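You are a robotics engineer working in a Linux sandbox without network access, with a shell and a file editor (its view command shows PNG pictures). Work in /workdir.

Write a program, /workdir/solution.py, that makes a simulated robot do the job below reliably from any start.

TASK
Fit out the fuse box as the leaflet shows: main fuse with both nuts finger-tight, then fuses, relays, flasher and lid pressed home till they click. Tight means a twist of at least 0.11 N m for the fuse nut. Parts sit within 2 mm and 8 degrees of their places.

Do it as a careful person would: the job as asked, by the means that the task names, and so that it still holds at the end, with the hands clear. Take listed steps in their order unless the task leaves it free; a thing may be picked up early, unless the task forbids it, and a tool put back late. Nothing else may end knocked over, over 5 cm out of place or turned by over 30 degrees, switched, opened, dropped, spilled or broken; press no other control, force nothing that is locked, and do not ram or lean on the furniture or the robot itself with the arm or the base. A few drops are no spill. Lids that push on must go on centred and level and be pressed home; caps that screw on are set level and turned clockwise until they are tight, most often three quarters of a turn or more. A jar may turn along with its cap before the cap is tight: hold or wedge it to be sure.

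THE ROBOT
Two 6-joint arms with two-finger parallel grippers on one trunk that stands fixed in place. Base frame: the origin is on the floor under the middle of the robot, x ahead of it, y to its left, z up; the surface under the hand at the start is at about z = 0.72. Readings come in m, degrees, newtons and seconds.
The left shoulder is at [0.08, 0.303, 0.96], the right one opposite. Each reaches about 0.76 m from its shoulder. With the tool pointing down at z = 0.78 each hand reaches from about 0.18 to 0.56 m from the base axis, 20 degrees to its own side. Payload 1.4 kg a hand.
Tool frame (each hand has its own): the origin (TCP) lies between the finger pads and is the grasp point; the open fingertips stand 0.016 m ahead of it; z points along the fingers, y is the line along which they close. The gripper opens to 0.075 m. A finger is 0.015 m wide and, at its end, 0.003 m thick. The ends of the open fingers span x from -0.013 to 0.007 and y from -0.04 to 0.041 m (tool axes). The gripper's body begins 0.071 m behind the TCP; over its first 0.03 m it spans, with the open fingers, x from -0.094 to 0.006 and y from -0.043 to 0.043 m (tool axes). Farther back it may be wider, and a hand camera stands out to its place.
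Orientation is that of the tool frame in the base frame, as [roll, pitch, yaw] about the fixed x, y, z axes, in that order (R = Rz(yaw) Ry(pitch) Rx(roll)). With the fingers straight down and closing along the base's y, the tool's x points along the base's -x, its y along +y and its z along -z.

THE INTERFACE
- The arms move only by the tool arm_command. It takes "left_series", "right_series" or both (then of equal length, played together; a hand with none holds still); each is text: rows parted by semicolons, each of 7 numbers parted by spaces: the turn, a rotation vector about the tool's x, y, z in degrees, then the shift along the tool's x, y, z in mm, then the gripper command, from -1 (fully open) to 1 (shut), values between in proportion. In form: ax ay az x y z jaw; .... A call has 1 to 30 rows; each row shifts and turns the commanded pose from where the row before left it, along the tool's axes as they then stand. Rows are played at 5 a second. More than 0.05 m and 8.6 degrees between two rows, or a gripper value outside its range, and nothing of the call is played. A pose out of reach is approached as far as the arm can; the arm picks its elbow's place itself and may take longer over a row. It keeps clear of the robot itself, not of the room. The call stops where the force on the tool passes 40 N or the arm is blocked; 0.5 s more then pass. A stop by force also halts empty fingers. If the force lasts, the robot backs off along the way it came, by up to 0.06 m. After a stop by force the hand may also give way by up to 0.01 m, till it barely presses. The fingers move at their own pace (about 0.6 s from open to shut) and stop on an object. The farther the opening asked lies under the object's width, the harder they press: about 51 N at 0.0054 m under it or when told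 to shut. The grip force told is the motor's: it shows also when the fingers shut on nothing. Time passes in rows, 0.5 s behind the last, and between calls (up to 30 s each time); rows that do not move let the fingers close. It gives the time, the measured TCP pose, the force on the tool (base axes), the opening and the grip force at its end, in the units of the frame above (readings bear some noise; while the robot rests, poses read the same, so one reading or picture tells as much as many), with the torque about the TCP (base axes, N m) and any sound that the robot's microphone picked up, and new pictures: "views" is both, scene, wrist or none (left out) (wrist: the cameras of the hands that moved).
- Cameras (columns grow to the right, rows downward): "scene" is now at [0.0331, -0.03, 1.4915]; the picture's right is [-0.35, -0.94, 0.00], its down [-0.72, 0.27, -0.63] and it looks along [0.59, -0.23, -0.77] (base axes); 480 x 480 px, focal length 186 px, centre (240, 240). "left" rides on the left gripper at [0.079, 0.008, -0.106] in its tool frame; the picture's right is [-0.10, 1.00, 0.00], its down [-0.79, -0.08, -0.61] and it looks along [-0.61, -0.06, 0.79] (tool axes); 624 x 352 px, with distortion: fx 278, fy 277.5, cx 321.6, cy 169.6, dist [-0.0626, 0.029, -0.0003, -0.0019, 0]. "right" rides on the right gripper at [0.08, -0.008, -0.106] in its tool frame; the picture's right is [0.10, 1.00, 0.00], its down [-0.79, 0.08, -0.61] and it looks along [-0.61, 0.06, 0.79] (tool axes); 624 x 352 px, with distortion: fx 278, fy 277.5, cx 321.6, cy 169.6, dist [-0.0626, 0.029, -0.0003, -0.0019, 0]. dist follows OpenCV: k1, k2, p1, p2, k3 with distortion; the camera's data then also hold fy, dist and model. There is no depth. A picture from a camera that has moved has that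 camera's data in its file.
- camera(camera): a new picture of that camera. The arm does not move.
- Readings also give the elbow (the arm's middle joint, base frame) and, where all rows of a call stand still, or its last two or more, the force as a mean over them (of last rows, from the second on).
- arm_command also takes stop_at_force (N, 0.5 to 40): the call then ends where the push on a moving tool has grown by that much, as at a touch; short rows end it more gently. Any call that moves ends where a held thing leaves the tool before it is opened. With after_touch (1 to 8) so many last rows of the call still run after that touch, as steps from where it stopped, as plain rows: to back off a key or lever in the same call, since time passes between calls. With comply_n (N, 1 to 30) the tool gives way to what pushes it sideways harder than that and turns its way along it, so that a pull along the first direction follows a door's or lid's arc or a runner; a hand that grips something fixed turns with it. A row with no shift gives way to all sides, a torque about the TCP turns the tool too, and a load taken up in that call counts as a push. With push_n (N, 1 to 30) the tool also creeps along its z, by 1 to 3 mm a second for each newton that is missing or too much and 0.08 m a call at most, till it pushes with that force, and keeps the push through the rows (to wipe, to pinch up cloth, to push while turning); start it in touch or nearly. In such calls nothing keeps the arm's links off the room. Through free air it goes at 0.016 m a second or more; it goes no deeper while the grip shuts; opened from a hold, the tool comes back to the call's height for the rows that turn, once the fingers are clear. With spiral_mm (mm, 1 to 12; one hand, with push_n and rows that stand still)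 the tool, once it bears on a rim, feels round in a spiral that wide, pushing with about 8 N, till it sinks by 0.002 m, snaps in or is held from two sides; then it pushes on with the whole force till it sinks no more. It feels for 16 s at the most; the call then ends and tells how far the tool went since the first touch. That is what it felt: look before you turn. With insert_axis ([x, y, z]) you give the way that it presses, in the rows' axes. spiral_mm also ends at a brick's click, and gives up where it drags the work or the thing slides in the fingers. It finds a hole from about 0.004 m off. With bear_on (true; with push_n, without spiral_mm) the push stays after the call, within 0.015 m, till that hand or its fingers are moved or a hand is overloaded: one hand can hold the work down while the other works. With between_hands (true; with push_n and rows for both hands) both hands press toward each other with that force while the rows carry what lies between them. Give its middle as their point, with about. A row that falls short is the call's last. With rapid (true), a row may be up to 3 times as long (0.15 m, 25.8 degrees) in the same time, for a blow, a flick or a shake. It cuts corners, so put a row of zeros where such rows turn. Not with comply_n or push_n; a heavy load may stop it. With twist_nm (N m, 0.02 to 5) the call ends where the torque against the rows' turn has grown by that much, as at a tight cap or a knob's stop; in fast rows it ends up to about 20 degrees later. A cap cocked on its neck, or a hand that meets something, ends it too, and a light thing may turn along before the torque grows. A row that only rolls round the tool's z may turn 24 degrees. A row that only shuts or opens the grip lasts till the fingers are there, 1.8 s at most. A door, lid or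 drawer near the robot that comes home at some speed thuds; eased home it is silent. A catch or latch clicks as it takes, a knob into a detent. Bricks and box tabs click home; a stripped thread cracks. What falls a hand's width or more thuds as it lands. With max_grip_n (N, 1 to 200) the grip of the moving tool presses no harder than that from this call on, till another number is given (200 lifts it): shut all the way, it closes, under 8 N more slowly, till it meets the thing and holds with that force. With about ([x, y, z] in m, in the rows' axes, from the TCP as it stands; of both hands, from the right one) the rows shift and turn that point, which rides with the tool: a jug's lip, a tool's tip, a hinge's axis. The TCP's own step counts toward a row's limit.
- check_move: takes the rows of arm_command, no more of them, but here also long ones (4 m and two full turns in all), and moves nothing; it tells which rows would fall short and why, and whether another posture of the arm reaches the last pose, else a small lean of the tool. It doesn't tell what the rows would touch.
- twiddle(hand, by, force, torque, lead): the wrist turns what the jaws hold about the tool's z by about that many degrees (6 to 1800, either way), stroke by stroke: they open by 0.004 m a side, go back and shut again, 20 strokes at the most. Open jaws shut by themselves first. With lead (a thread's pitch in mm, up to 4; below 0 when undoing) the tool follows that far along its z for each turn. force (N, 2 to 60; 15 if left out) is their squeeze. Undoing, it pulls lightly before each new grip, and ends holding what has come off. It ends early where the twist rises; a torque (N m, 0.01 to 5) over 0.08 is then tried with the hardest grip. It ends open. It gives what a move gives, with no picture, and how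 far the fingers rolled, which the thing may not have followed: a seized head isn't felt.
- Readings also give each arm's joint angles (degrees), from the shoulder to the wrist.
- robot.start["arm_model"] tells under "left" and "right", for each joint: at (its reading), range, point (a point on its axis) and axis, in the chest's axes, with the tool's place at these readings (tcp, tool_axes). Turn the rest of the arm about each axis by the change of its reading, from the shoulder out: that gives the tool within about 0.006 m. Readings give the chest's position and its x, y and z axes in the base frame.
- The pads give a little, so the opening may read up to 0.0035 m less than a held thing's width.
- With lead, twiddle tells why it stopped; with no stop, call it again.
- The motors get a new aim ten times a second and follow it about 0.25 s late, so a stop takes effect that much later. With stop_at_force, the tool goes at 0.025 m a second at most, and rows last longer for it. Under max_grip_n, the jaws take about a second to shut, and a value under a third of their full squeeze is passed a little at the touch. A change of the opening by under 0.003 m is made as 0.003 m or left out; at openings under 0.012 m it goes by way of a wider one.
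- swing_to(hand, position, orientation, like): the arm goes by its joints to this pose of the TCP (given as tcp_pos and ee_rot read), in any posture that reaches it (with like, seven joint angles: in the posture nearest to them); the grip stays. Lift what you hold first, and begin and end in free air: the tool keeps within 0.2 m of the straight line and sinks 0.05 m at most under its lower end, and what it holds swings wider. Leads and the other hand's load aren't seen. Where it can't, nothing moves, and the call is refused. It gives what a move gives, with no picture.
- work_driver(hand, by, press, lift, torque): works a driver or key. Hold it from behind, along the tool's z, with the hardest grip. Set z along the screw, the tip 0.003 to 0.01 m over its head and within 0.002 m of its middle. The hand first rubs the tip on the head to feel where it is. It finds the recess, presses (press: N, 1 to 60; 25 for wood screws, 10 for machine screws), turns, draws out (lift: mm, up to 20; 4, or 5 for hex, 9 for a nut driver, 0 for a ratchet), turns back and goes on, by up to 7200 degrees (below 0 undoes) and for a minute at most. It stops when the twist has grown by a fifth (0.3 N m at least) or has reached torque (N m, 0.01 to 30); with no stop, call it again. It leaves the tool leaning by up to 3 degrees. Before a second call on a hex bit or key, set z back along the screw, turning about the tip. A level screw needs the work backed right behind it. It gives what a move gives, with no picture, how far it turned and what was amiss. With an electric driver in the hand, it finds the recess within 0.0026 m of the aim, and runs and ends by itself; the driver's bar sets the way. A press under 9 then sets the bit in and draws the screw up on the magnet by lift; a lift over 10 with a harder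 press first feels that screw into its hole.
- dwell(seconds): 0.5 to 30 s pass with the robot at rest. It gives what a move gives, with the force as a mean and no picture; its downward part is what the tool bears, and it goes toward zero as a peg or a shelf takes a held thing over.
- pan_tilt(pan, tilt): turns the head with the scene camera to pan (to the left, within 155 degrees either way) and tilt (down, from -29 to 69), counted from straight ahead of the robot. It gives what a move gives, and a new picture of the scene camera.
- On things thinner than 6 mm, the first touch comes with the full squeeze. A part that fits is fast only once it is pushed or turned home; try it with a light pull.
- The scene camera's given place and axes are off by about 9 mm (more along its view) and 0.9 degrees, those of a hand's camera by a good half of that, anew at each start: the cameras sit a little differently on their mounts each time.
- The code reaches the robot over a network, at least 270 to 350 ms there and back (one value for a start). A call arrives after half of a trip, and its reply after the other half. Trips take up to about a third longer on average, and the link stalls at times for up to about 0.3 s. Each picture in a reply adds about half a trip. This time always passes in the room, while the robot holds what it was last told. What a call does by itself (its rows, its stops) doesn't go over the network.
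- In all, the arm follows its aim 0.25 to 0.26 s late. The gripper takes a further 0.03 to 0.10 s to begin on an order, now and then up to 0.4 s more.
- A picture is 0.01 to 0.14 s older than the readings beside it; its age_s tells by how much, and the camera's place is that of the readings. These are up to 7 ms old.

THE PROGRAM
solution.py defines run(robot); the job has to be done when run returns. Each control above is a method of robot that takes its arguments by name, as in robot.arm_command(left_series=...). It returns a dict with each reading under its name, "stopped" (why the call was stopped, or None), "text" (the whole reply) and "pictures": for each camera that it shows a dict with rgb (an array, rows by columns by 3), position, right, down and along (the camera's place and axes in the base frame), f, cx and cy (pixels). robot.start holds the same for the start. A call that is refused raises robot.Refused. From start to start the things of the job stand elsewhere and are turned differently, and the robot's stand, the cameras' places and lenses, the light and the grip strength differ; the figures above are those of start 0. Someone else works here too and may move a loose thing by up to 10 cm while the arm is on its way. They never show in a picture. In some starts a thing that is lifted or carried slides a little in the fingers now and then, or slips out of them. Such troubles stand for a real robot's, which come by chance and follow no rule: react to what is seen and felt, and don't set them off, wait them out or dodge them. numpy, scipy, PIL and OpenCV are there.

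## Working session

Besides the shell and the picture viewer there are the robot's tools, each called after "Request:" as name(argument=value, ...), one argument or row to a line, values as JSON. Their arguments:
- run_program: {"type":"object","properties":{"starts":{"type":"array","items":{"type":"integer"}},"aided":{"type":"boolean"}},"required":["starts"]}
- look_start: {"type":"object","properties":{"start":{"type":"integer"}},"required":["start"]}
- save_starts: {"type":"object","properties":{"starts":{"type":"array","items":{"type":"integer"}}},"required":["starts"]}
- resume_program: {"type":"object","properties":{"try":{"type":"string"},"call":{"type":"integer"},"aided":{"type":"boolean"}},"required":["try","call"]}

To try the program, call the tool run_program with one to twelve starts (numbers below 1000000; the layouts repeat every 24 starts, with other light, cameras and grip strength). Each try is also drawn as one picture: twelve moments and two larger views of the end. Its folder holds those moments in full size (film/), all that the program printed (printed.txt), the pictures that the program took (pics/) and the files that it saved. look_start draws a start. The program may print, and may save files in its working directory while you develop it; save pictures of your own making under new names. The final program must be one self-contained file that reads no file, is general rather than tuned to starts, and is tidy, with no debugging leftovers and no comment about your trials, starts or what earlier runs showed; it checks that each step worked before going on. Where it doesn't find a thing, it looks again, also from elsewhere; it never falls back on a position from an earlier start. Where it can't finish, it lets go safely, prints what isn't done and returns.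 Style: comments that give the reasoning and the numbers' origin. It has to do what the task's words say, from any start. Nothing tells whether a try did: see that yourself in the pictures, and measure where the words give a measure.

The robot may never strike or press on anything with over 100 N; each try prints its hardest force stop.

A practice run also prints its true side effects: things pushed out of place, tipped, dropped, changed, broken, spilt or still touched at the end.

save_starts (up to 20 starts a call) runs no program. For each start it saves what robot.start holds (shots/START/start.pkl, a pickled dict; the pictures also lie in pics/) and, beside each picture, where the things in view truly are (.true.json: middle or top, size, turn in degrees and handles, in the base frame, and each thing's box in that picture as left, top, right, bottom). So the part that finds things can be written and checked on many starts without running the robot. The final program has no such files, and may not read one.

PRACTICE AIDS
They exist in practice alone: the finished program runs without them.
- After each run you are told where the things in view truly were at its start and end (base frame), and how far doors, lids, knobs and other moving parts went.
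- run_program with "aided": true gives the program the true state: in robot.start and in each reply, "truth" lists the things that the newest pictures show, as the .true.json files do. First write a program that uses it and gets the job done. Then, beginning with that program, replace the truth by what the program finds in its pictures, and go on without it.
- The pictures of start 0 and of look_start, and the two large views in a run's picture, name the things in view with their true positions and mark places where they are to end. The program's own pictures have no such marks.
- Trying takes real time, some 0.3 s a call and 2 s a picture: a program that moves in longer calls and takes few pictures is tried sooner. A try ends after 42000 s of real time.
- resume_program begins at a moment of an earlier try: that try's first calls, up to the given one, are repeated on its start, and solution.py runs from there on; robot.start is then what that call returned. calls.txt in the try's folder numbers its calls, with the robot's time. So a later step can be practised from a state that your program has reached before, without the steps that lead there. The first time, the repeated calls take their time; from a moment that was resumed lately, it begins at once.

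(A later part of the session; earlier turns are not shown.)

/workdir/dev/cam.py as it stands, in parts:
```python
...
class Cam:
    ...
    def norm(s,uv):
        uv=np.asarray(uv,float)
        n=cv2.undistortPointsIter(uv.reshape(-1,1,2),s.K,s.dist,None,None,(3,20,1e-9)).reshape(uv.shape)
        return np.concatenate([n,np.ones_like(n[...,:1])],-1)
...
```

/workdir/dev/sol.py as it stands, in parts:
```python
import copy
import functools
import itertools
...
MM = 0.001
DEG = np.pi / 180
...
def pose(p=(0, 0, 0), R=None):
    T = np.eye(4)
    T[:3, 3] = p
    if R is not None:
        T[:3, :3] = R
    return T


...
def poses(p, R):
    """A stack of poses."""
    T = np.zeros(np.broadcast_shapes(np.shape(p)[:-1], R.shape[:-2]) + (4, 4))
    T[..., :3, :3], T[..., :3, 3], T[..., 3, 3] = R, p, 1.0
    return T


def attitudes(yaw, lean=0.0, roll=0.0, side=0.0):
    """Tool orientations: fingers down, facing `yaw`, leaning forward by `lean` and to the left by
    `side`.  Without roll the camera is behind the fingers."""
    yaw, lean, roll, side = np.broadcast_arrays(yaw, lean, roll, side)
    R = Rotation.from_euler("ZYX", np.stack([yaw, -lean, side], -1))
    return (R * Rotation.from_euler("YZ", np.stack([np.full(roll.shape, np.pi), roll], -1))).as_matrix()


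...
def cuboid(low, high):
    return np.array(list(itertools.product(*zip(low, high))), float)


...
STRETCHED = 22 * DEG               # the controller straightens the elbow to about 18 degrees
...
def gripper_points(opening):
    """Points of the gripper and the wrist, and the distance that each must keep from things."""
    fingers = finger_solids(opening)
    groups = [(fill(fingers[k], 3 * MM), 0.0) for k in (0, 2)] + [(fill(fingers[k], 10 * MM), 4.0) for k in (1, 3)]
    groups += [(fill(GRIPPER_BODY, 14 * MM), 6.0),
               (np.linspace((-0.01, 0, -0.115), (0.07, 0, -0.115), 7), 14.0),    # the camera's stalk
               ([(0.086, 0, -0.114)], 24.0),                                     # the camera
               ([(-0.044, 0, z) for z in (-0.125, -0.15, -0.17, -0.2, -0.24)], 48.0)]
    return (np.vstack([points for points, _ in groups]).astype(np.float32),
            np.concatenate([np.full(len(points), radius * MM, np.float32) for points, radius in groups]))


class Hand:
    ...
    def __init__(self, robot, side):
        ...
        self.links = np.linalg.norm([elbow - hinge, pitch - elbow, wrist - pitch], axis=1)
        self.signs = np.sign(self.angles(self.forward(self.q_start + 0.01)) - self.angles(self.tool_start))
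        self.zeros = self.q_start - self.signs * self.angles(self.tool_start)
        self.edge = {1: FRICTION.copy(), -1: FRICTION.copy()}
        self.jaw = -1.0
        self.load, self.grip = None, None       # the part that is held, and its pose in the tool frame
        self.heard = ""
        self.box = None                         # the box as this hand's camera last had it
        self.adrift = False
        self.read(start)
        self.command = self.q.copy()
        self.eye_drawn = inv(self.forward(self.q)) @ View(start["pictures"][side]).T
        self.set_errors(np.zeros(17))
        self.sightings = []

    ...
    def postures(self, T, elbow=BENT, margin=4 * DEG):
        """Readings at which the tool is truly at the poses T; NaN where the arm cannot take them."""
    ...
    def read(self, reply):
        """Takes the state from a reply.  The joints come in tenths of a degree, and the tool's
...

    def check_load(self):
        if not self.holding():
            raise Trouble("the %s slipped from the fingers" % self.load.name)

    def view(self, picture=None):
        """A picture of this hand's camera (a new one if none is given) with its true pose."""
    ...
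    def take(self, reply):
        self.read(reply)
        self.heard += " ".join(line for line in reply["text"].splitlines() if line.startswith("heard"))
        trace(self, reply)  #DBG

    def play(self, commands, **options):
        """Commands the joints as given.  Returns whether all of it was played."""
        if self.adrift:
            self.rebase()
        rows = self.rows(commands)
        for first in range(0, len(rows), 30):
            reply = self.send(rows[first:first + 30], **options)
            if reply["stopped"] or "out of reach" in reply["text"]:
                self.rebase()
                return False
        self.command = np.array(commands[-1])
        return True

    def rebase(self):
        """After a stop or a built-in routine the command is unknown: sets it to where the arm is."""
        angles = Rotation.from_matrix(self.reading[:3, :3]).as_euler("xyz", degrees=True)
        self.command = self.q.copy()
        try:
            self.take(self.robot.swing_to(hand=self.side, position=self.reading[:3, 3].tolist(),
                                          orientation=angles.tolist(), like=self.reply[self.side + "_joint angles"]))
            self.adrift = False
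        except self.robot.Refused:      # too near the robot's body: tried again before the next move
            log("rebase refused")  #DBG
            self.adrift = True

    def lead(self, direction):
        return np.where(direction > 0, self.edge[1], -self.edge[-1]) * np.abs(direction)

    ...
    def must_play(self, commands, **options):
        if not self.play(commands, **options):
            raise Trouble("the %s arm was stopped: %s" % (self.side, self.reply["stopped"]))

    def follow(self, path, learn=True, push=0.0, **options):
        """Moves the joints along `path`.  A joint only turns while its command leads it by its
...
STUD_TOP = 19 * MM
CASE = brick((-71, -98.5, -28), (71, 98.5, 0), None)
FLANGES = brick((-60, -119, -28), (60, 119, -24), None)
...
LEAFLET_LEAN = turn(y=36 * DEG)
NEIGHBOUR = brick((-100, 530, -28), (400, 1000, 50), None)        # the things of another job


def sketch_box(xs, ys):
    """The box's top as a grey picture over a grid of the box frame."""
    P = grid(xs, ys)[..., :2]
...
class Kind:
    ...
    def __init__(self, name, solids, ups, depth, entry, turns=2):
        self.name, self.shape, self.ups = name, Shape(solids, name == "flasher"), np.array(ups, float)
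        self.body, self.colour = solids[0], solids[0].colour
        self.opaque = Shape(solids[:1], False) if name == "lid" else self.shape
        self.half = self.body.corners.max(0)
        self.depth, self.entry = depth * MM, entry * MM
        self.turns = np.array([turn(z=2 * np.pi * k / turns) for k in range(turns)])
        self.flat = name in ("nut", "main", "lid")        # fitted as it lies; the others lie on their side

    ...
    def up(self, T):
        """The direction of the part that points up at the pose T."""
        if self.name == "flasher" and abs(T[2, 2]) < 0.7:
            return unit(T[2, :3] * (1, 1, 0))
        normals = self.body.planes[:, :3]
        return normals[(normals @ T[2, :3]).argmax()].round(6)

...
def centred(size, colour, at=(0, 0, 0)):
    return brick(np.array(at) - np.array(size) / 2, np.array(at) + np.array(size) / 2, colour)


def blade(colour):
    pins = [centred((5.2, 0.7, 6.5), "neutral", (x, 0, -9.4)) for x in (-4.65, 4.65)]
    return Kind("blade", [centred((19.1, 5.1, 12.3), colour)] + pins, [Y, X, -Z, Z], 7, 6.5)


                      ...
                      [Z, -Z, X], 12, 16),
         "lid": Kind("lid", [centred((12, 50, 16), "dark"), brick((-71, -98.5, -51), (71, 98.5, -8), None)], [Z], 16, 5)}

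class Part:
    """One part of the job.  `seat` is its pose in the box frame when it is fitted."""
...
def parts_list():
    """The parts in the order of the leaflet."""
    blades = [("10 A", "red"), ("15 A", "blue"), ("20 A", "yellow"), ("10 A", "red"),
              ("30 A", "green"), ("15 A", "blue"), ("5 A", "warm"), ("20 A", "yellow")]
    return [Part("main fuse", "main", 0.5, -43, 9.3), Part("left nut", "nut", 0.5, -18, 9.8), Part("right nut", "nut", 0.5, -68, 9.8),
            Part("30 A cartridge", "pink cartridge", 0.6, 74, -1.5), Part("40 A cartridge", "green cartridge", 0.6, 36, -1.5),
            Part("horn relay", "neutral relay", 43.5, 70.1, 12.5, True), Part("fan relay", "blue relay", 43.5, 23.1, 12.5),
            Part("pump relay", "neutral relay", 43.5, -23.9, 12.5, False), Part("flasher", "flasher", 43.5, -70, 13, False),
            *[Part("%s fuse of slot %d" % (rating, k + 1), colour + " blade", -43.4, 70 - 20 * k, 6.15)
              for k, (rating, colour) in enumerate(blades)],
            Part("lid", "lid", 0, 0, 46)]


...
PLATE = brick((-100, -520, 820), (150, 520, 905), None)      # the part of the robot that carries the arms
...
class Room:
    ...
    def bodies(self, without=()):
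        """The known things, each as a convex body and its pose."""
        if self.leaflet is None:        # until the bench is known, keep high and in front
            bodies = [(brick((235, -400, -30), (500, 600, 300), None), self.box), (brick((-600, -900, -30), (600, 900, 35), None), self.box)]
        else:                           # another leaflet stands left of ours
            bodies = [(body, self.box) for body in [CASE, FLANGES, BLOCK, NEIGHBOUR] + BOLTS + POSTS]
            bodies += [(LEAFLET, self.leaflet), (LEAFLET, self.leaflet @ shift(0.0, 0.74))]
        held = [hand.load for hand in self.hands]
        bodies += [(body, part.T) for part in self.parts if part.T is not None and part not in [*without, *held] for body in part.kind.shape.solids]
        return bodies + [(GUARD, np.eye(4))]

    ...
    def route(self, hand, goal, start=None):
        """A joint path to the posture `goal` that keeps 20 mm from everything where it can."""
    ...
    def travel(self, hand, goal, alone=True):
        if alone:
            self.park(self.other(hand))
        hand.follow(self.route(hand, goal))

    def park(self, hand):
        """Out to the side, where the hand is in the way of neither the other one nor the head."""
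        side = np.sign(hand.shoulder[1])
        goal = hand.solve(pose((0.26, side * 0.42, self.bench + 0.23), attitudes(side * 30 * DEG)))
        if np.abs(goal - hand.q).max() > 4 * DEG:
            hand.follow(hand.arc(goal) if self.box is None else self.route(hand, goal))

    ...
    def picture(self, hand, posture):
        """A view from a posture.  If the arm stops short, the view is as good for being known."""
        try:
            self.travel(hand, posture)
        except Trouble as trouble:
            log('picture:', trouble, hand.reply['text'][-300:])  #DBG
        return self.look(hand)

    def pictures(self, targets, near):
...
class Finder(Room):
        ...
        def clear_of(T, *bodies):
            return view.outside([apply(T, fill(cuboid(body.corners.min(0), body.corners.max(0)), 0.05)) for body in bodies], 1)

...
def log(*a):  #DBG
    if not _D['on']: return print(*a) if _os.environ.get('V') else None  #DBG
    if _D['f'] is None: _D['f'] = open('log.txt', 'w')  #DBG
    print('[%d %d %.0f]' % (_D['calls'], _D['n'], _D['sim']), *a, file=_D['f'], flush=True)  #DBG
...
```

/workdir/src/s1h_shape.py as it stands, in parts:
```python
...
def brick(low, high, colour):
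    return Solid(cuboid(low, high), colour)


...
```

```bash
cd /workdir && cat src/s6_find.py src/dbg.py dev/e12.py
```

```text
# ---------------------------------------------------------------- finding the parts

# Large parts first, so that their pins do not pass for small ones; those that look alike compete.
SEARCH_ORDER = (("lid",), ("main", "relay", "flasher"), ("cartridge",), ("blade",), ("nut",))


def local_peaks(values, radius, least):
    """The rows and columns of the local maxima, highest first."""
    top = cv2.dilate(values, np.ones((2 * radius + 1,) * 2))
    places = np.argwhere((values == top) & (values > least))
    return places[np.argsort(-values[tuple(places.T)])]


def is_black(T, views):
    """Whether the top of a relay-sized thing is black (0.6 of the bench's brightness or less) or grey (0.9 or more)."""
    top = T[:3, 3] + grid(*[np.arange(-8, 9, 2) * MM] * 2, 12 * MM)
    return bool(np.median([view.colour(view.project(top), "shade") for view in views]) < -0.14)


class Finder(Room):
    def paint(self, view, wanted=None):
        """Works out the colours of a picture.  Known things that share a part's colour count as unseen."""
        def clear_of(T, *bodies):
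            return view.outside([apply(T, fill(cuboid(body.corners.min(0), body.corners.max(0)), 0.05)) for body in bodies], 1)

        lid = self.parts[-1]
        view.free = view.free * clear_of(np.eye(4), PLATE)
        if self.leaflet is not None:
            view.free = view.free * clear_of(self.leaflet, LEAFLET)
        case, block = clear_of(self.box, CASE, *BOLTS, *POSTS), clear_of(self.box, BLOCK)
        bench = 1 - clear_of(self.box, brick((-280, -500, -29), (190, 300, -28), None))
        classify(view, bench * view.free * case * block > 0, clear_of(self.box, FLANGES) == 0)
        haze = 1 if lid.T is None or lid is wanted else clear_of(lid.T, lid.kind.shape.solids[1])
        for colour, seen in ("dark", case * block), ("neutral", case * haze), ("black", case), ("warm", block):
            view.colours[colour][seen == 0] = 128

    def level(self, points):
        """Height of whatever lies under the points, loose things aside."""
        flat, height = apply(inv(self.box), points)[..., :2], np.full(np.shape(points)[:-1], self.bench)
        for body in FLANGES, *BOLTS, CASE, BLOCK:
            low, high = body.corners.min(0), body.corners.max(0)
            height[((flat > low[:2]) & (flat < high[:2])).all(-1)] = self.box[2, 3] + high[2]
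        return height

    def rested(self, kind, T):
        """The poses T, raised or lowered until the part bears on what is under it."""
        points = kind.shape.edges[0, ::3] @ T[:, :3, :3].transpose(0, 2, 1)
        heights = (self.level(T[:, None, :3, 3] + 0.85 * points) - points[..., 2]).max(1)
        return poses(np.c_[T[:, :2, 3], heights], T[:, :3, :3])

    def unhidden(self, view, point, without=()):
        """A mask of the pixels in which no known thing stands between the camera and `point`."""
        bodies = []
        for S, half in self.solids([self.parts[-1], *without]):        # the lid is clear
            here, eye = apply(inv(S), [point, view.centre])
            k = (np.abs(here) - half).argmax()        # the face that parts the body from the point
            if 0 < abs(here[k]) - half[k] < 0.08 and eye[k] * np.sign(here[k]) < half[k] and half.max() < 0.15:
                bodies.append(apply(S, fill(cuboid(-half, half), 0.05)))
        return view.outside(bodies, 1)

    def showing(self, views, point, size, count=3):
        """The views that show a thing of this size at `point` best: whole, near and steep."""
        spots, ranked, clear = cuboid((-size, -size, 0), (size, size, size / 2))[None], [], []
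        for view in views:
            ray, share = view.centre - point, view.sample(view.project(point + 1.3 * spots), view.free).mean()
            if ray @ view.T[:3, 2] < 0 and share > 0.6:
                ranked.append((ray @ ray / ray[2] / share ** 4, view))
        for rank, view in sorted(ranked, key=lambda item: item[0])[:2 * count]:
            mask = self.unhidden(view, point)
            share = view.sample(view.project(point + 0.6 * spots), mask).mean()
            if share > 0.3:
                clear.append((rank / share ** 4, view, mask))
        clear.sort(key=lambda item: item[0])
        return [view.masked(mask) for rank, view, mask in clear[:count] if rank < 2.5 * clear[0][0]]

    def find_leaflet(self, views):
        """The leaflet's foot is a long white strip."""
        for view in views:
            self.paint(view)
        cell = 2 * MM
        xs, ys = np.arange(0.1, 0.34, cell), np.arange(-0.4, 0.5, cell)
        paper = evidence(views, apply(self.box, grid(xs, ys, -BOX_HEIGHT)), "neutral")

        def draw(yaw):
            x, y, _ = np.moveaxis(apply(turn(z=-yaw), grid(np.arange(-30, 31) * cell, np.arange(-125, 126) * cell)), -1, 0)
            return np.where((x > 0) & (np.abs(y) < 0.21), 1, -1).astype(np.float32) * (np.abs(x) < 0.016) * (np.abs(y) < 0.245)

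        _, yaw, row, column = best_matches(paper, draw, np.arange(-10, 10.1, 0.5) * DEG)[0]
        self.leaflet = self.box @ shift(xs[row], ys[column], -BOX_HEIGHT) @ turn(z=yaw) @ LEAFLET_LEAN

    def fit_resting(self, kind, up, point, views):
        """The pose near `point` at which a part that lies with `up` upward best explains the views."""
        score = functools.partial(agreement, kind.shape, views=views)
        x, y, yaw = combinations(point[0] + np.array([-3, 3]) * MM, point[1] + np.array([-3, 3]) * MM, np.arange(0, 360, 15) * DEG)
        T = kind.resting(up, x, y, yaw, self.level(point))
        if kind.name == "flasher":        # it may have rolled
            T = np.concatenate([T @ turn(z=roll * DEG) for roll in (0, 45, 90, 135)])
        T = evolve(score, T, np.array([2, 2, 0, 0, 0, 8]) * U6)
        around = self.level(point + cuboid((-1, -1, 0), (1, 1, 0)) * kind.shape.high.max() * 1.3)
        level = self.sharpen(kind, T, views, [2, 2, 0.1, 0.1, 0.1, 8])
        if kind.name == "lid" or np.ptp(around) < 1 * MM:
            return level
        T = evolve(score, T[None], np.array([3, 3, 0, 14, 14, 8]) * U6, 7, mend=functools.partial(self.rested, kind))
        leaning = self.sharpen(kind, T, views, [2, 2, 0.7, 5, 5, 8])
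        return leaning if leaning[0] > level[0] - 0.03 else level

    def sharpen(self, kind, T, views, spread):
        """Draws the pose onto the edges; returns how well it then fits, and the pose."""
        sharp, _ = fit_edges(kind.shape, T, views, spread * U6, reach=6 if kind.name == "lid" else 3)
        before, after = overlap(kind.shape, T, views), overlap(kind.shape, sharp, views)
        return (after, sharp) if after > before - 0.12 else (before, T)

    def candidates(self, kind, views, ground, any_face):
        """Scores, poses and views of the likeliest parts of a kind that lie on the points `ground`."""
        points = ground + (0, 0, kind.resting(kind.ups[0], 0, 0, 0.0, 0)[2, 3] + 1 * MM)
        plane = evidence(views, points, kind.colour)
        if kind.name == "lid":        # its dark handle lies in the middle of a haze
            plane = np.minimum(plane, 3 * cv2.blur(evidence(views, points, "haze"), (45, 45)))
        width = np.prod(kind.half) ** (1 / 3) / np.linalg.norm(points[1, 0] - points[0, 0])
        blobs = cv2.GaussianBlur(plane.clip(0), (0, 0), 0.6 * width) - cv2.GaussianBlur(plane.clip(0), (0, 0), 1.5 * width)
        peaks = [point for point in points[tuple(local_peaks(blobs, int(1.5 * width), 0.08).T)] if point[0] > 0.18 and not self.occupied(point)]
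        options = []
        for point in peaks[:9 if kind.colour in ("neutral", "dark") else 5]:
            seen = self.showing(views, point, kind.half.max())
            if seen:
                fits = [self.fit_resting(kind, kind.ups[0], point, seen)]
                if 0.2 < fits[0][0] < 0.6 and kind.colour not in ("neutral", "dark") or any_face:
                    fits += [(score - 0.1, T) for up in kind.ups[1:] for score, T in [self.fit_resting(kind, up, point, seen)]]
                options.append((*max(fits, key=lambda fit: fit[0]), seen))
        return [option for option in options if self.possible(kind, option[1])]

    def possible(self, kind, T):
        """Whether a part can lie there: on the bench, which begins at x = 0.17.  Black things may pass
        for the lid's handle, but then the lid would be inside a fixture."""
        points = apply(shift(z=6 * MM) @ T, kind.shape.edges[0]).astype(np.float32)
        return T[0, 3] > 0.18 and (kind.name != "lid" or clearances(np.eye(4)[None], points, 0 * points[:, 0], self.solids(self.parts))[0] > -5 * MM)

    def occupied(self, point):
        bodies = [bounds(body, part.T) for part in self.parts if part.T is not None for body in part.kind.shape.solids]
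        return any(np.all(np.abs(apply(inv(S), point)) < half + 3 * MM) for S, half in bodies + [bounds(post, self.box) for post in POSTS])

    def detect(self, views, least, any_face=False):
        """Places those parts that are missing and that the views show with a score over `least`."""
        for view in views:
            self.paint(view)
        ground = apply(self.box, grid(np.arange(-0.32, 0.32, 2 * MM), np.arange(-0.6, 0.52, 2 * MM)))
        ground[..., 2] = self.level(ground)
        for names in SEARCH_ORDER:
            missing = [part for part in self.parts if part.T is None and part.kind.name in names]
            options = [(*option, kind) for kind in dict.fromkeys(part.kind for part in missing) for option in self.candidates(kind, views, ground, any_face)]
            for score, T, seen, kind in sorted(options, key=lambda option: -option[0]):
                part = next((part for part in missing if part.T is None and part.kind is kind and part.black in (None, is_black(T, seen))), None)
                if score > 0.15: log('cand', kind.colour, kind.name, '%.2f' % score, apply(inv(self.box), T[:3, 3]) / MM, part is not None and not self.occupied(T[:3, 3]))  #DBG
                if part is not None and score > least and not self.occupied(T[:3, 3]):
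                    part.T = read_print(kind, T, views, self.bodies(self.parts[-1:]))
                    part.score = score  #DBG
            if missing and "lid" in names:
                for view in views:
                    self.paint(view)

    def survey(self, step=0.0):
        """Views of the whole bench around the box; `step` shifts them."""
        places = [(x, y) for x in (-0.22, -0.11, 0.0, 0.1, 0.19) for y in (0.27, 0.1, -0.07, -0.24, -0.41)] + [(-0.08, 0.44), (0.1, 0.44)]
        return self.pictures([(apply(self.box, (x - step / 2, y + step, -BOX_HEIGHT)), -UP) for x, y in places], 0.26)

    def close_looks(self, parts):
        """Near views of parts; of those with print on their head, from both ends."""
        return self.pictures([(part.T[:3, 3], unit(-UP + side * part.T[:3, 2] * (1, 1, 0))) for part in parts
                              if part.kind.name != "lid" for side in ((0.8, -0.8) if part.kind.name in PRINTED else (0,))], 0.17)

    def confirm(self, views, any_face):
        """Takes near views of all that might be a missing part, and places those that hold up."""
        for _ in range(2):
            missing = [part for part in self.parts if part.T is None]
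            self.detect(views, 0.15, any_face)
            guessed = [part for part in missing if part.T is not None]
            if guessed:
                views += self.close_looks(guessed)
                for part in guessed:
                    part.T = None
                self.detect(views, 0.33, any_face)
            if not guessed or all(part.T is not None for part in missing):
                break

    def search(self, wanted, near=None):
        """Finds the wanted parts: first around the point `near`, then all over the bench."""
        if near is not None:
            spots = near * (1, 1, 0) + self.bench * UP + np.array([(-0.05, 0, 0), (0.05, 0.04, 0), (0.05, -0.04, 0)])
            self.confirm(self.pictures([(spot, -UP) for spot in spots], 0.24), True)
        for step in (0.0, 0.08, -0.05):
            if any(part.T is None for part in wanted):
                views = self.survey(step)
                if self.leaflet is None:
                    self.find_leaflet(views)
                for part in self.parts:        # one may have been moved, or taken for another
                    part.T = part.T if part.fitted else None
                self.confirm(views, near is not None or step != 0)
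        for part in wanted: log('FOUND', part.name, *(() if part.T is None else ('%.2f' % part.score, part.T[:3, 3], part.T[2, :3])))  #DBG

    def search_again(self, part):
        near, part.T = None if part.T is None else part.T[:3, 3], None
        self.search([part], near)

    def locate(self, part, view, read=True):
        """Corrects a lying part's pose by a near view.  Returns False if that shows it is not there."""
        kind, turning = part.kind, 3 if part.kind.name == "flasher" else 7        # a round thing looks alike from all sides
        self.paint(view, part)
        view = view.masked(self.unhidden(view, part.T[:3, 3], [part]))
        area, right, wrong = coverage(kind.shape, part.T[None], [view])[:, 0, 0]
        if right + wrong < 0.35 * area:
            log('locate', part.name, 'hidden'); shot(view, [(kind.shape, part.T)], 'hidden')  #DBG
            return True
        T = evolve(functools.partial(agreement, kind.shape, views=[view]), part.T[None], np.array([2.5, 2.5, 0.5, 0, 0, turning]) * U6)
        score, T = self.sharpen(kind, T, [view], [2, 2, 0.7, 0.5, 0.5, turning])
        T = slide(T, part.T, view, np.array([2, 2, 0.7]))
        log('locate', part.name, '%.2f' % score, (T - part.T)[:3, 3] / MM, rotvec(T[:3, :3] @ part.T[:3, :3].T) / DEG); shot(view, [(kind.shape, T)], 'loc %.2f' % score)  #DBG
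        if score > 0.25:
            part.T = read_print(kind, T, [view], self.bodies([part, self.parts[-1]])) if read else T
        return score > 0.25

    def trace_held(self, kind, T, views, sideways, depth):
        """The pose of a held part as the last view has it.  It is sought within 6 mm along the tool's x, and
        `sideways` mm along its y; `depth` tells how likely it is to be off along z, compared with x."""
        view, bare = views[-1], [copy.copy(view) for view in views]
        fingers = [(Solid(corners / MM, None), hand.tool()) for hand in self.hands for corners in finger_solids(hand.opening + 1.5 * MM)]
        for other in bare:
            other.T, other.free = view.T, view.outside([])
        self.paint(view)
        view = view.masked(view.outside([apply(S, body.corners) for body, S in fingers], 2))
        steps = grid(np.arange(-6, 6.1, 0.25), np.linspace(-sideways, sideways, int(6 * sideways) + 1)).reshape(-1, 3)
        options = poses(T[:3, 3] + steps @ view.tool[:3, :3].T * MM, T[:3, :3])
        score = match_edges(kind.opaque, T, bare, fingers, options[:, :3, 3] - T[:3, 3]) - 0.08 * np.log(1 + (steps ** 2).sum(1))
        if kind.colour not in ("neutral", "dark"):
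            area, right, wrong = coverage(kind.shape, options, [view])[:, 0]
            score += 6 * (right - wrong) / area
        seen = slide(options[score.argmax()], T, view, np.array([1, min(sideways / 3, 1), depth]), view.tool[:3, :3])
        log('held', view.hand.side, '%.2f' % score.max(), (seen - T)[:3, 3] @ view.tool[:3, :3] / MM); shot(bare[-1], [(kind.opaque, seen)], 'hand'); keep_held(view, kind, T, self)  #DBG
        return seen

    def in_hand(self, hand, T):
        """Goes to the pose T, and sees whether the held part has slid.  A picture on the way tells its
        edges from those of the things behind it."""
        kind, first = hand.load.kind, self.look(hand)
        hand.go(T)
        view = self.look(hand)
        hand.check_load()
        seen = self.trace_held(kind, view.tool @ hand.grip, [first, view], 0.7, 0.6)
        hand.grip = inv(view.tool) @ (read_print(kind, seen, [view]) if kind.name == "flasher" else seen)
        hand.grip[1, 3] = np.clip(hand.grip[1, 3], -0.7 * MM, 0.7 * MM)        # the fingers centre it

    def box_in(self, view):
        """The box's pose as a picture has it, or else as the last one had it."""
        hand, covers = view.hand, [(part.kind, part.T) for part in self.parts if part.fitted]
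        if hand.load is not None:
            covers.append((hand.load.kind, view.tool @ hand.grip))
        box = sight_box(view, self.box, [apply(inv(self.box) @ T, body.corners) for kind, T in covers
                                         for body in kind.shape.solids[:1 if kind.name == "lid" else None]])     # the lid is clear
        log('box', *(() if box is None else (view.marks[0], between(self.box, box) / U6)))  #DBG
        hand.box = hand.box if box is None else box
        return hand.box
import pickle as _pk, os as _os, time as _time, sys as _sys  #DBG
np.set_printoptions(precision=2, suppress=True, linewidth=220)  #DBG
_D = dict(n=0, calls=0, f=None, t=None, t0=_time.time(), on=_os.path.exists('.link'), sim=0)  #DBG
def log(*a):  #DBG
    if not _D['on']: return print(*a) if _os.environ.get('V') else None  #DBG
    if _D['f'] is None: _D['f'] = open('log.txt', 'w')  #DBG
    print('[%d %d %.0f]' % (_D['calls'], _D['n'], _D['sim']), *a, file=_D['f'], flush=True)  #DBG
def trace(h, r):  #DBG
    if not _D['on']: return  #DBG
    if _D['t'] is None: _D['t'] = open('trace.txt', 'w')  #DBG
    _D['calls'] += 1; _D['sim'] = r['time']; _D['truth'] = r.get('truth')  #DBG
    extra = [l for l in r['text'].splitlines() if not l.startswith(('left_', 'right_', 'time', 'chest', 'head')) and 'joints allow' not in l]  #DBG
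    print(_D['calls'], r['time'], '%.0f/%.0f' % (_time.time() - _D['t0'], _time.process_time()), _sys._getframe(2).f_code.co_name, h.side[0], 'tip', apply(h.tool(), (0, 0, TIP)) / MM, 'q', h.q / DEG, 'F', h.force, 'M', h.moment, 'op', h.opening, h.grip_force, r['stopped'] or '', *extra, file=_D['t'], flush=True)  #DBG
    if _time.time() - _D['t0'] > _D.get('limit', 1e9): raise _Stop()  #DBG
class _Stop(Exception): pass  #DBG
def keep_view(v):  #DBG
    if not _D['on']: return  #DBG
    _D['n'] += 1; v.n = _D['n']; d = dict(v.__dict__); d['side'] = d.pop('hand').side if 'hand' in d else 'scene'  #DBG
    d['rgb'] = cv2.imencode('.png', v.rgb)[1]; d['free'] = cv2.imencode('.png', v.free)[1]; d['truth'] = _D.get('truth')  #DBG
    _os.makedirs('v', exist_ok=True); _pk.dump(d, open('v/%04d.pkl' % _D['n'], 'wb'))  #DBG
def load_view(run, n):  #DBG
    v = View.__new__(View); v.__dict__ = _pk.load(open('%s/v/%04d.pkl' % (run, n), 'rb'))  #DBG
    v.rgb = cv2.imdecode(v.rgb, -1); v.free = cv2.imdecode(v.free, -1); return v  #DBG
def draw(v, shapes, centre=None, size=60, zoom=4, text=''):  #DBG
    c = v.project(shapes[0][1][:3, 3] if centre is None else centre)  #DBG
    im = cv2.warpAffine(v.rgb[:, :, ::-1], np.array([[zoom, 0, zoom * (size / 2 - c[0])], [0, zoom, zoom * (size / 2 - c[1])]]), (int(size * zoom),) * 2, flags=cv2.INTER_CUBIC)  #DBG
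    im = np.ascontiguousarray(np.clip(im * float(np.clip(150 / (np.percentile(im, 80) + 1), 1, 2.2)), 0, 255).astype(np.uint8))  #DBG
    for k, (shape, T) in enumerate(shapes):  #DBG
        for p in (v.project(apply(T, visible_edges(shape, T, v, ())[0])) - c + size / 2) * zoom:  #DBG
            cv2.circle(im, tuple(int(x) for x in np.clip(p, -1e4, 1e4) * 8), 6, [(255, 255, 0), (255, 0, 255), (0, 255, 0)][k % 3], -1, cv2.LINE_AA, 3)  #DBG
    cv2.putText(im, text, (3, 13), 0, .42, (0, 255, 255), 1); return im  #DBG
class _P(_pk.Pickler):  #DBG
    def persistent_id(self, o):  #DBG
        if o is _D.get('robot', 0): return 'robot'  #DBG
        if isinstance(o, type) and globals().get(o.__name__) is o and o.__module__ == View.__module__: return 'c' + o.__name__  #DBG
        if isinstance(o, Kind): return 'k' + [k for k, v in KINDS.items() if v is o][0]  #DBG
        if isinstance(o, np.ndarray) and o.ndim > 1 and o.shape[:2] == (352, 624): return 'none'  #DBG
class _U(_pk.Unpickler):  #DBG
    def persistent_load(self, p): return _D.get('robot') if p == 'robot' else None if p == 'none' else KINDS[p[1:]] if p[0] == 'k' else globals()[p[1:]]  #DBG
def checkpoint(obj, name):  #DBG
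    if not _D['on']: return  #DBG
    _D['robot'] = obj.robot; _os.makedirs('cp', exist_ok=True); log('checkpoint', name)  #DBG
    _P(open('cp/%09.1f_%s.pkl' % (_D['sim'], name.replace(' ', '_')), 'wb')).dump(obj)  #DBG
def restore(robot, path=None):  #DBG
    import glob; _D['robot'] = robot  #DBG
    if path is None:  #DBG
        c = glob.glob('/workdir/runs/*_start%s/cp/*.pkl' % _os.getcwd().split('start')[-1])  #DBG
        path = min(sorted(c)[::-1], key=lambda f: round(abs(float(f.split('/')[-1].split('_')[0]) - robot.start['time']), 1))  #DBG
    log('restore', path, robot and robot.start['time']); obj = _U(open(path, 'rb')).load()  #DBG
    for h in obj.hands if robot else (): q = h.q; h.read(robot.start); log('drift', (h.q - q) / DEG)  #DBG
    return obj  #DBG
_S = []  #DBG
def shot(v, shapes, text='', centre=None, size=None):  #DBG
    if not _D['on']: return  #DBG
    if size is None: size = float(np.clip(2.6 * 278 * (shapes[0][0].high - shapes[0][0].low).max() / np.linalg.norm(shapes[0][1][:3, 3] - v.centre), 60, 400))  #DBG
    _os.makedirs('s', exist_ok=True); _S.append(0)  #DBG
    cv2.imwrite('s/%04d.jpg' % len(_S), cv2.resize(draw(v, shapes, centre, size, 240.01 / size, '%d%s %s' % (v.n, v.hand.side[0], text)), (240, 240)))  #DBG
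def keep_held(v, kind, T, r):  #DBG
    if not _D['on']: return  #DBG
    _os.makedirs('h', exist_ok=True); _pk.dump(([k for k, x in KINDS.items() if x is kind][0], T, [(h.tool(), h.opening, h.load is not None) for h in r.hands]), open('h/%04d.pkl' % v.n, 'wb'))  #DBG

def run(robot):
    s = int(_os.getcwd().split('start')[-1]); r = Fitter(robot); _D['limit'] = 32 * 60
    try:
        r.prepare()
        for k in {18: [9, 13, 14, 4], 11: [5, 16, 12, 17], 23: [12, 11, 4, 8], 16: [4, 8, 17], 3: [0, 1, 2], 12: [0, 1, 2], 19: [16, 8, 7, 17], 10: [14, 6, 17]}[s % 24]:
            r.persist(r.fit, r.parts[k], 3)
    except _Stop: print('time')
```

```bash
cd /workdir && tools/ed <<'E'
sub('s2','''            if reply["stopped"] or "out of reach" in reply["text"]:
                self.rebase()
''','''            if reply["stopped"] or "out of reach" in reply["text"]:
                self.command, self.adrift, self.stop = self.q.copy(), True, reply["stopped"] or "out of reach"
                self.rebase()
''',
'''        self.adrift = False
        self.read(start)''','''        self.adrift, self.stop = False, None    # after a stop the command is unknown
        self.read(start)''',
'''(self.side, self.reply["stopped"]))''','''(self.side, self.stop))''',
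'''(-0.125, -0.15, -0.17, -0.2, -0.24)''','''(-0.125, -0.15, -0.17, -0.2, -0.24, -0.28)''',
'''    def check_load(self):''','''    def clicked(self):
        return "snap" in self.heard or "click" in self.heard

    def check_load(self):''')
cut('s2','    def rebase(self):','    def lead(','''    def rebase(self):
        """Sets the command to where the arm is.  Rows are relative, so that their small errors add up."""
        q, angles = self.q.copy(), Rotation.from_matrix(self.reading[:3, :3]).as_euler("xyz", degrees=True)
        with contextlib.suppress(self.robot.Refused):        # too near the robot's body
            self.take(self.robot.swing_to(hand=self.side, position=self.reading[:3, 3].tolist(),
                                          orientation=angles.tolist(), like=self.reply[self.side + "_joint angles"]))
            self.command, self.adrift = q, False

''')
sub('s1','import copy\n','import contextlib\nimport copy\n')
sub('s3','CASE = brick((-71, -98.5, -28), (71, 98.5, 0), None)','CASE = brick((-72.5, -100, -28), (72.5, 100, 0), None)',
'''# the things of another job
''','''# the things of another job
# The box is bolted to the bench, which stands in a corner of the room under a window sill.
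BENCH = brick((-335, -620, -28), (440, 1000, 32), None)
WALLS = [brick((-900, -800, -30), (450, -620, 900), None), brick((-900, -800, 180), (-100, -565, 260), None)]
''')
sub('s3k','''[Y, X, -Z, Z], 7, 6.5)''','''[Y, X, Z], 7, 6.5)''',
'''[centred((12, 50, 16), "dark"), brick((-71, -98.5, -51), (71, 98.5, -8), None)], [Z], 16, 5)}''',
'''[centred((14.5, 50, 14), "dark"), brick((-71, -98.5, -53), (71, 98.5, -7), None)], [Z], 11.5, 6)}''',
'Part("lid", "lid", 0, 0, 46)','Part("lid", "lid", 0, 0, 47)',
'''        self.turns = np.array(''','''        self.hover = 42 * MM if name == "lid" else self.entry + 12 * MM        # the lid has to clear the relays
        self.foot = self.shape.low * Z
        self.turns = np.array(''')
sub('s5','''        held = [hand.load for hand in self.hands]
''','''        bodies += [(body, self.box) for body in WALLS]
        held = [hand.load for hand in self.hands]
''',
'''        hand.follow(self.route(hand, goal))

''','''        path = [hand.q.copy()] + self.route(hand, goal)
        try:
            hand.follow(path[1:])
        except Trouble:        # something is in the way: back off from it
            reached = int(np.linalg.norm(path - hand.q, axis=1).argmin())
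            hand.follow(path[reached::-1][:4], learn=False)
            raise
        hand.rebase()

''',
'pose((0.26, side * 0.42, self.bench + 0.23), attitudes(side * 30 * DEG))','pose((0.25, side * 0.36, self.bench + 0.23), attitudes(-side * 15 * DEG))',
'''        try:
            self.travel(hand, posture)
        except Trouble as trouble:
            log('picture:', trouble, hand.reply['text'][-300:])  #DBG
''','''        with contextlib.suppress(Trouble):
            self.travel(hand, posture)
        if np.abs(posture - hand.q).max() > 3 * DEG: log('PICTURE short', hand.stop, (posture - hand.q) / DEG)  #DBG
''')
sub('s6','''        view.free = view.free * clear_of(np.eye(4), PLATE)
''','''        view.free = view.free * clear_of(np.eye(4), PLATE) * (1 - clear_of(self.box, BENCH))
''',
'np.arange(-0.6, 0.52, 2 * MM)','np.arange(-0.56, 0.52, 2 * MM)',
'''        """Goes to the pose T, and sees whether the held part has slid.  A picture on the way tells its
        edges from those of the things behind it."""
        kind, first''','''        """Goes to the pose T, and sees whether the held part has slid.  A picture from a little to the
        side tells its edges from those of the things behind it."""
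        aside = hand.postures(T @ poses(cuboid((5, 5, 0), (-5, -5, 0)) * MM, np.eye(3)), STRETCHED - 4 * DEG, DEG)
        self.travel(hand, aside[np.nan_to_num(aside[:, 2]).argmax()])
        kind, first''')
E
grep -n "def classify" -A32 src/s4v_vision.py; grep -n "def slide" -A14 src/s4v_vision.py; grep -n "class Shape" -A32 src/s1h_shape.py
```

```text
17:def classify(view, bench, flanges):
18-    """For each colour, a map from 1 (surely not) to 255 (surely so); 128 where nothing is seen.
19-    The masks tell where the bench and the box's flanges should be.  The light changes from place to place."""
20-    logs = np.log(cv2.GaussianBlur(view.rgb, (0, 0), 0.6).astype(np.float32) + 8)
21-    known = bench if bench.sum() > 500 else view.free > 0
22-    logs -= np.median(logs[known][::7], 0)
23-    blue = logs[..., 2] - logs[..., 0]        # the clear lid tints what lies behind it
24-    blue -= np.percentile(blue[known][::7], 30)
25-    plain = (bench & (np.ptp(logs, axis=2) < 0.2))[::8, ::8, None].astype(np.float32)
26-    light = cv2.GaussianBlur(logs[::8, ::8] * plain, (0, 0), 6) / (cv2.GaussianBlur(plain, (0, 0), 6)[..., None] + 0.05)
27-    logs -= cv2.resize(light, logs.shape[1::-1])
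28-    planes = logs[..., 0] - logs[..., 1], logs[..., 1] - logs[..., 2], logs.mean(2)
29-    distances = np.sqrt([np.min([(planes[0] - a) ** 2 + (planes[1] - b) ** 2 + (BRIGHTNESS_WEIGHT * (planes[2] - c)) ** 2
30-                                 for a, b, c in samples], 0) for samples in PALETTE.values()])
31-    distances[-1] += ~flanges
32-    best, second = np.partition(distances, 1, axis=0)[:2]
33-    maps = {"dark": -5 * (planes[2] + 0.3), "shade": planes[2] / 2, "haze": 20 * (blue - 0.07)}
34-    for name, own in zip(list(PALETTE)[:-2], distances):
35-        rival = np.where(own == best, second, best)
36-        maps[name] = 2.5 * (rival - own) / (rival + own)
37-    maps["black"] = np.minimum(maps["dark"], maps["neutral"])
38-    view.colours = {name: (128.5 + np.clip(values, -1, 1) * view.free * 127).astype(np.uint8) for name, values in maps.items()}
39-
40-
41-def evidence(views, points, colour):
42-    """For a grid of points, how surely they have a colour (-1 to 1); near and steep views count most."""
43-    total, weights = 0.0, 1.0
44-    for view in views:
45-        rays = (points - view.centre).astype(np.float32)
46-        uv = view.pixels(rays @ view.T[:3, :3].astype(np.float32))
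47-        weight = view.sample(uv, view.free) * (rays @ view.T[:3, 2] > 0) * rays[..., 2] ** 2 / (rays ** 2).sum(-1) ** 2.5
48-        total, weights = total + weight * view.colour(uv, colour), weights + weight
49-    return (total / weights).astype(np.float32)
181:def slide(T, start, view, spread, axes=np.eye(3)):
182-    """One picture hardly tells distance: moves T along its line of sight to where it best agrees with
183-    the pose `start`, which may be off by `spread` along `axes`."""
184-    ray = T[:3, 3] - view.centre
185-    along, off = ray @ axes / spread, (T - start)[:3, 3] @ axes / spread
186-    return pose(-ray * (off @ along) / (along @ along)) @ T
187-
188-
189-def head_print(kind, T, views, covers):
190-    """The logarithm of the brightness on and around a part's head, in cells of 0.5 mm; None if no view
191-    shows that face well."""
192-    steps = np.arange(-40, 41) * 0.5 * MM
193-    face = apply(T, grid(steps, steps, kind.half[2]))
194-    spots = apply(T, grid(*np.outer(kind.half[:2], (-0.6, 0, 0.6)), kind.half[2])).reshape(-1, 3)
195-    best, sharpest = None, 2.0        # some 2 mm a pixel
36:class Shape:
37-    """Convex bodies that make up a thing, with evenly spread points on its skin and its edges."""
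38-
39-    def __init__(self, solids, shiny):
40-        self.solids, self.shiny = solids, shiny
41-        self.corners = np.vstack([solid.corners for solid in solids])
42-        self.low, self.high = self.corners.min(0), self.corners.max(0)
43-
44-    def outside(self, points, own):
45-        return ~np.any([np.zeros(len(points), bool)] + [solid.contains(points) for solid in self.solids if solid is not own], 0)
46-
47-    @functools.cached_property
48-    def skin(self):
49-        """For each colour: points, normals times the area that each stands for."""
50-        groups = {}
51-        for solid in [solid for solid in self.solids if solid.colour]:
52-            a, b, c = solid.triangles.transpose(1, 0, 2)
53-            areas = np.linalg.norm(np.cross(b - a, c - a), axis=1) / 2
54-            count = int(np.clip(areas.sum() / (2.2 * MM) ** 2, 16, 300))
55-            share = (np.arange(count) + 0.5) / count * areas.sum()
56-            face = np.searchsorted(np.cumsum(areas), share)
57-            s = np.sqrt((np.cumsum(areas)[face] - share) / areas[face])[:, None]
58-            t = (np.arange(count) * 0.618034 % 1)[:, None]        # the golden ratio spreads them evenly
59-            points, normals = (a[face] + s * ((b - a)[face] + t * (c - b)[face])), solid.planes[face, :3]
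60-            keep = self.outside(points + 0.1 * MM * normals, solid)
61-            groups.setdefault(solid.colour, []).append(np.hstack([points, normals * areas.sum() / count])[keep])
62-        return {colour: np.hsplit(np.vstack(rows).astype(np.float32), 2) for colour, rows in groups.items()}
63-
64-    @functools.cached_property
65-    def edges(self):
66-        """Points 1.5 mm apart: place, direction, and the normals of the two faces that meet there."""
67-        rows = []
68-        for solid in self.solids:
```

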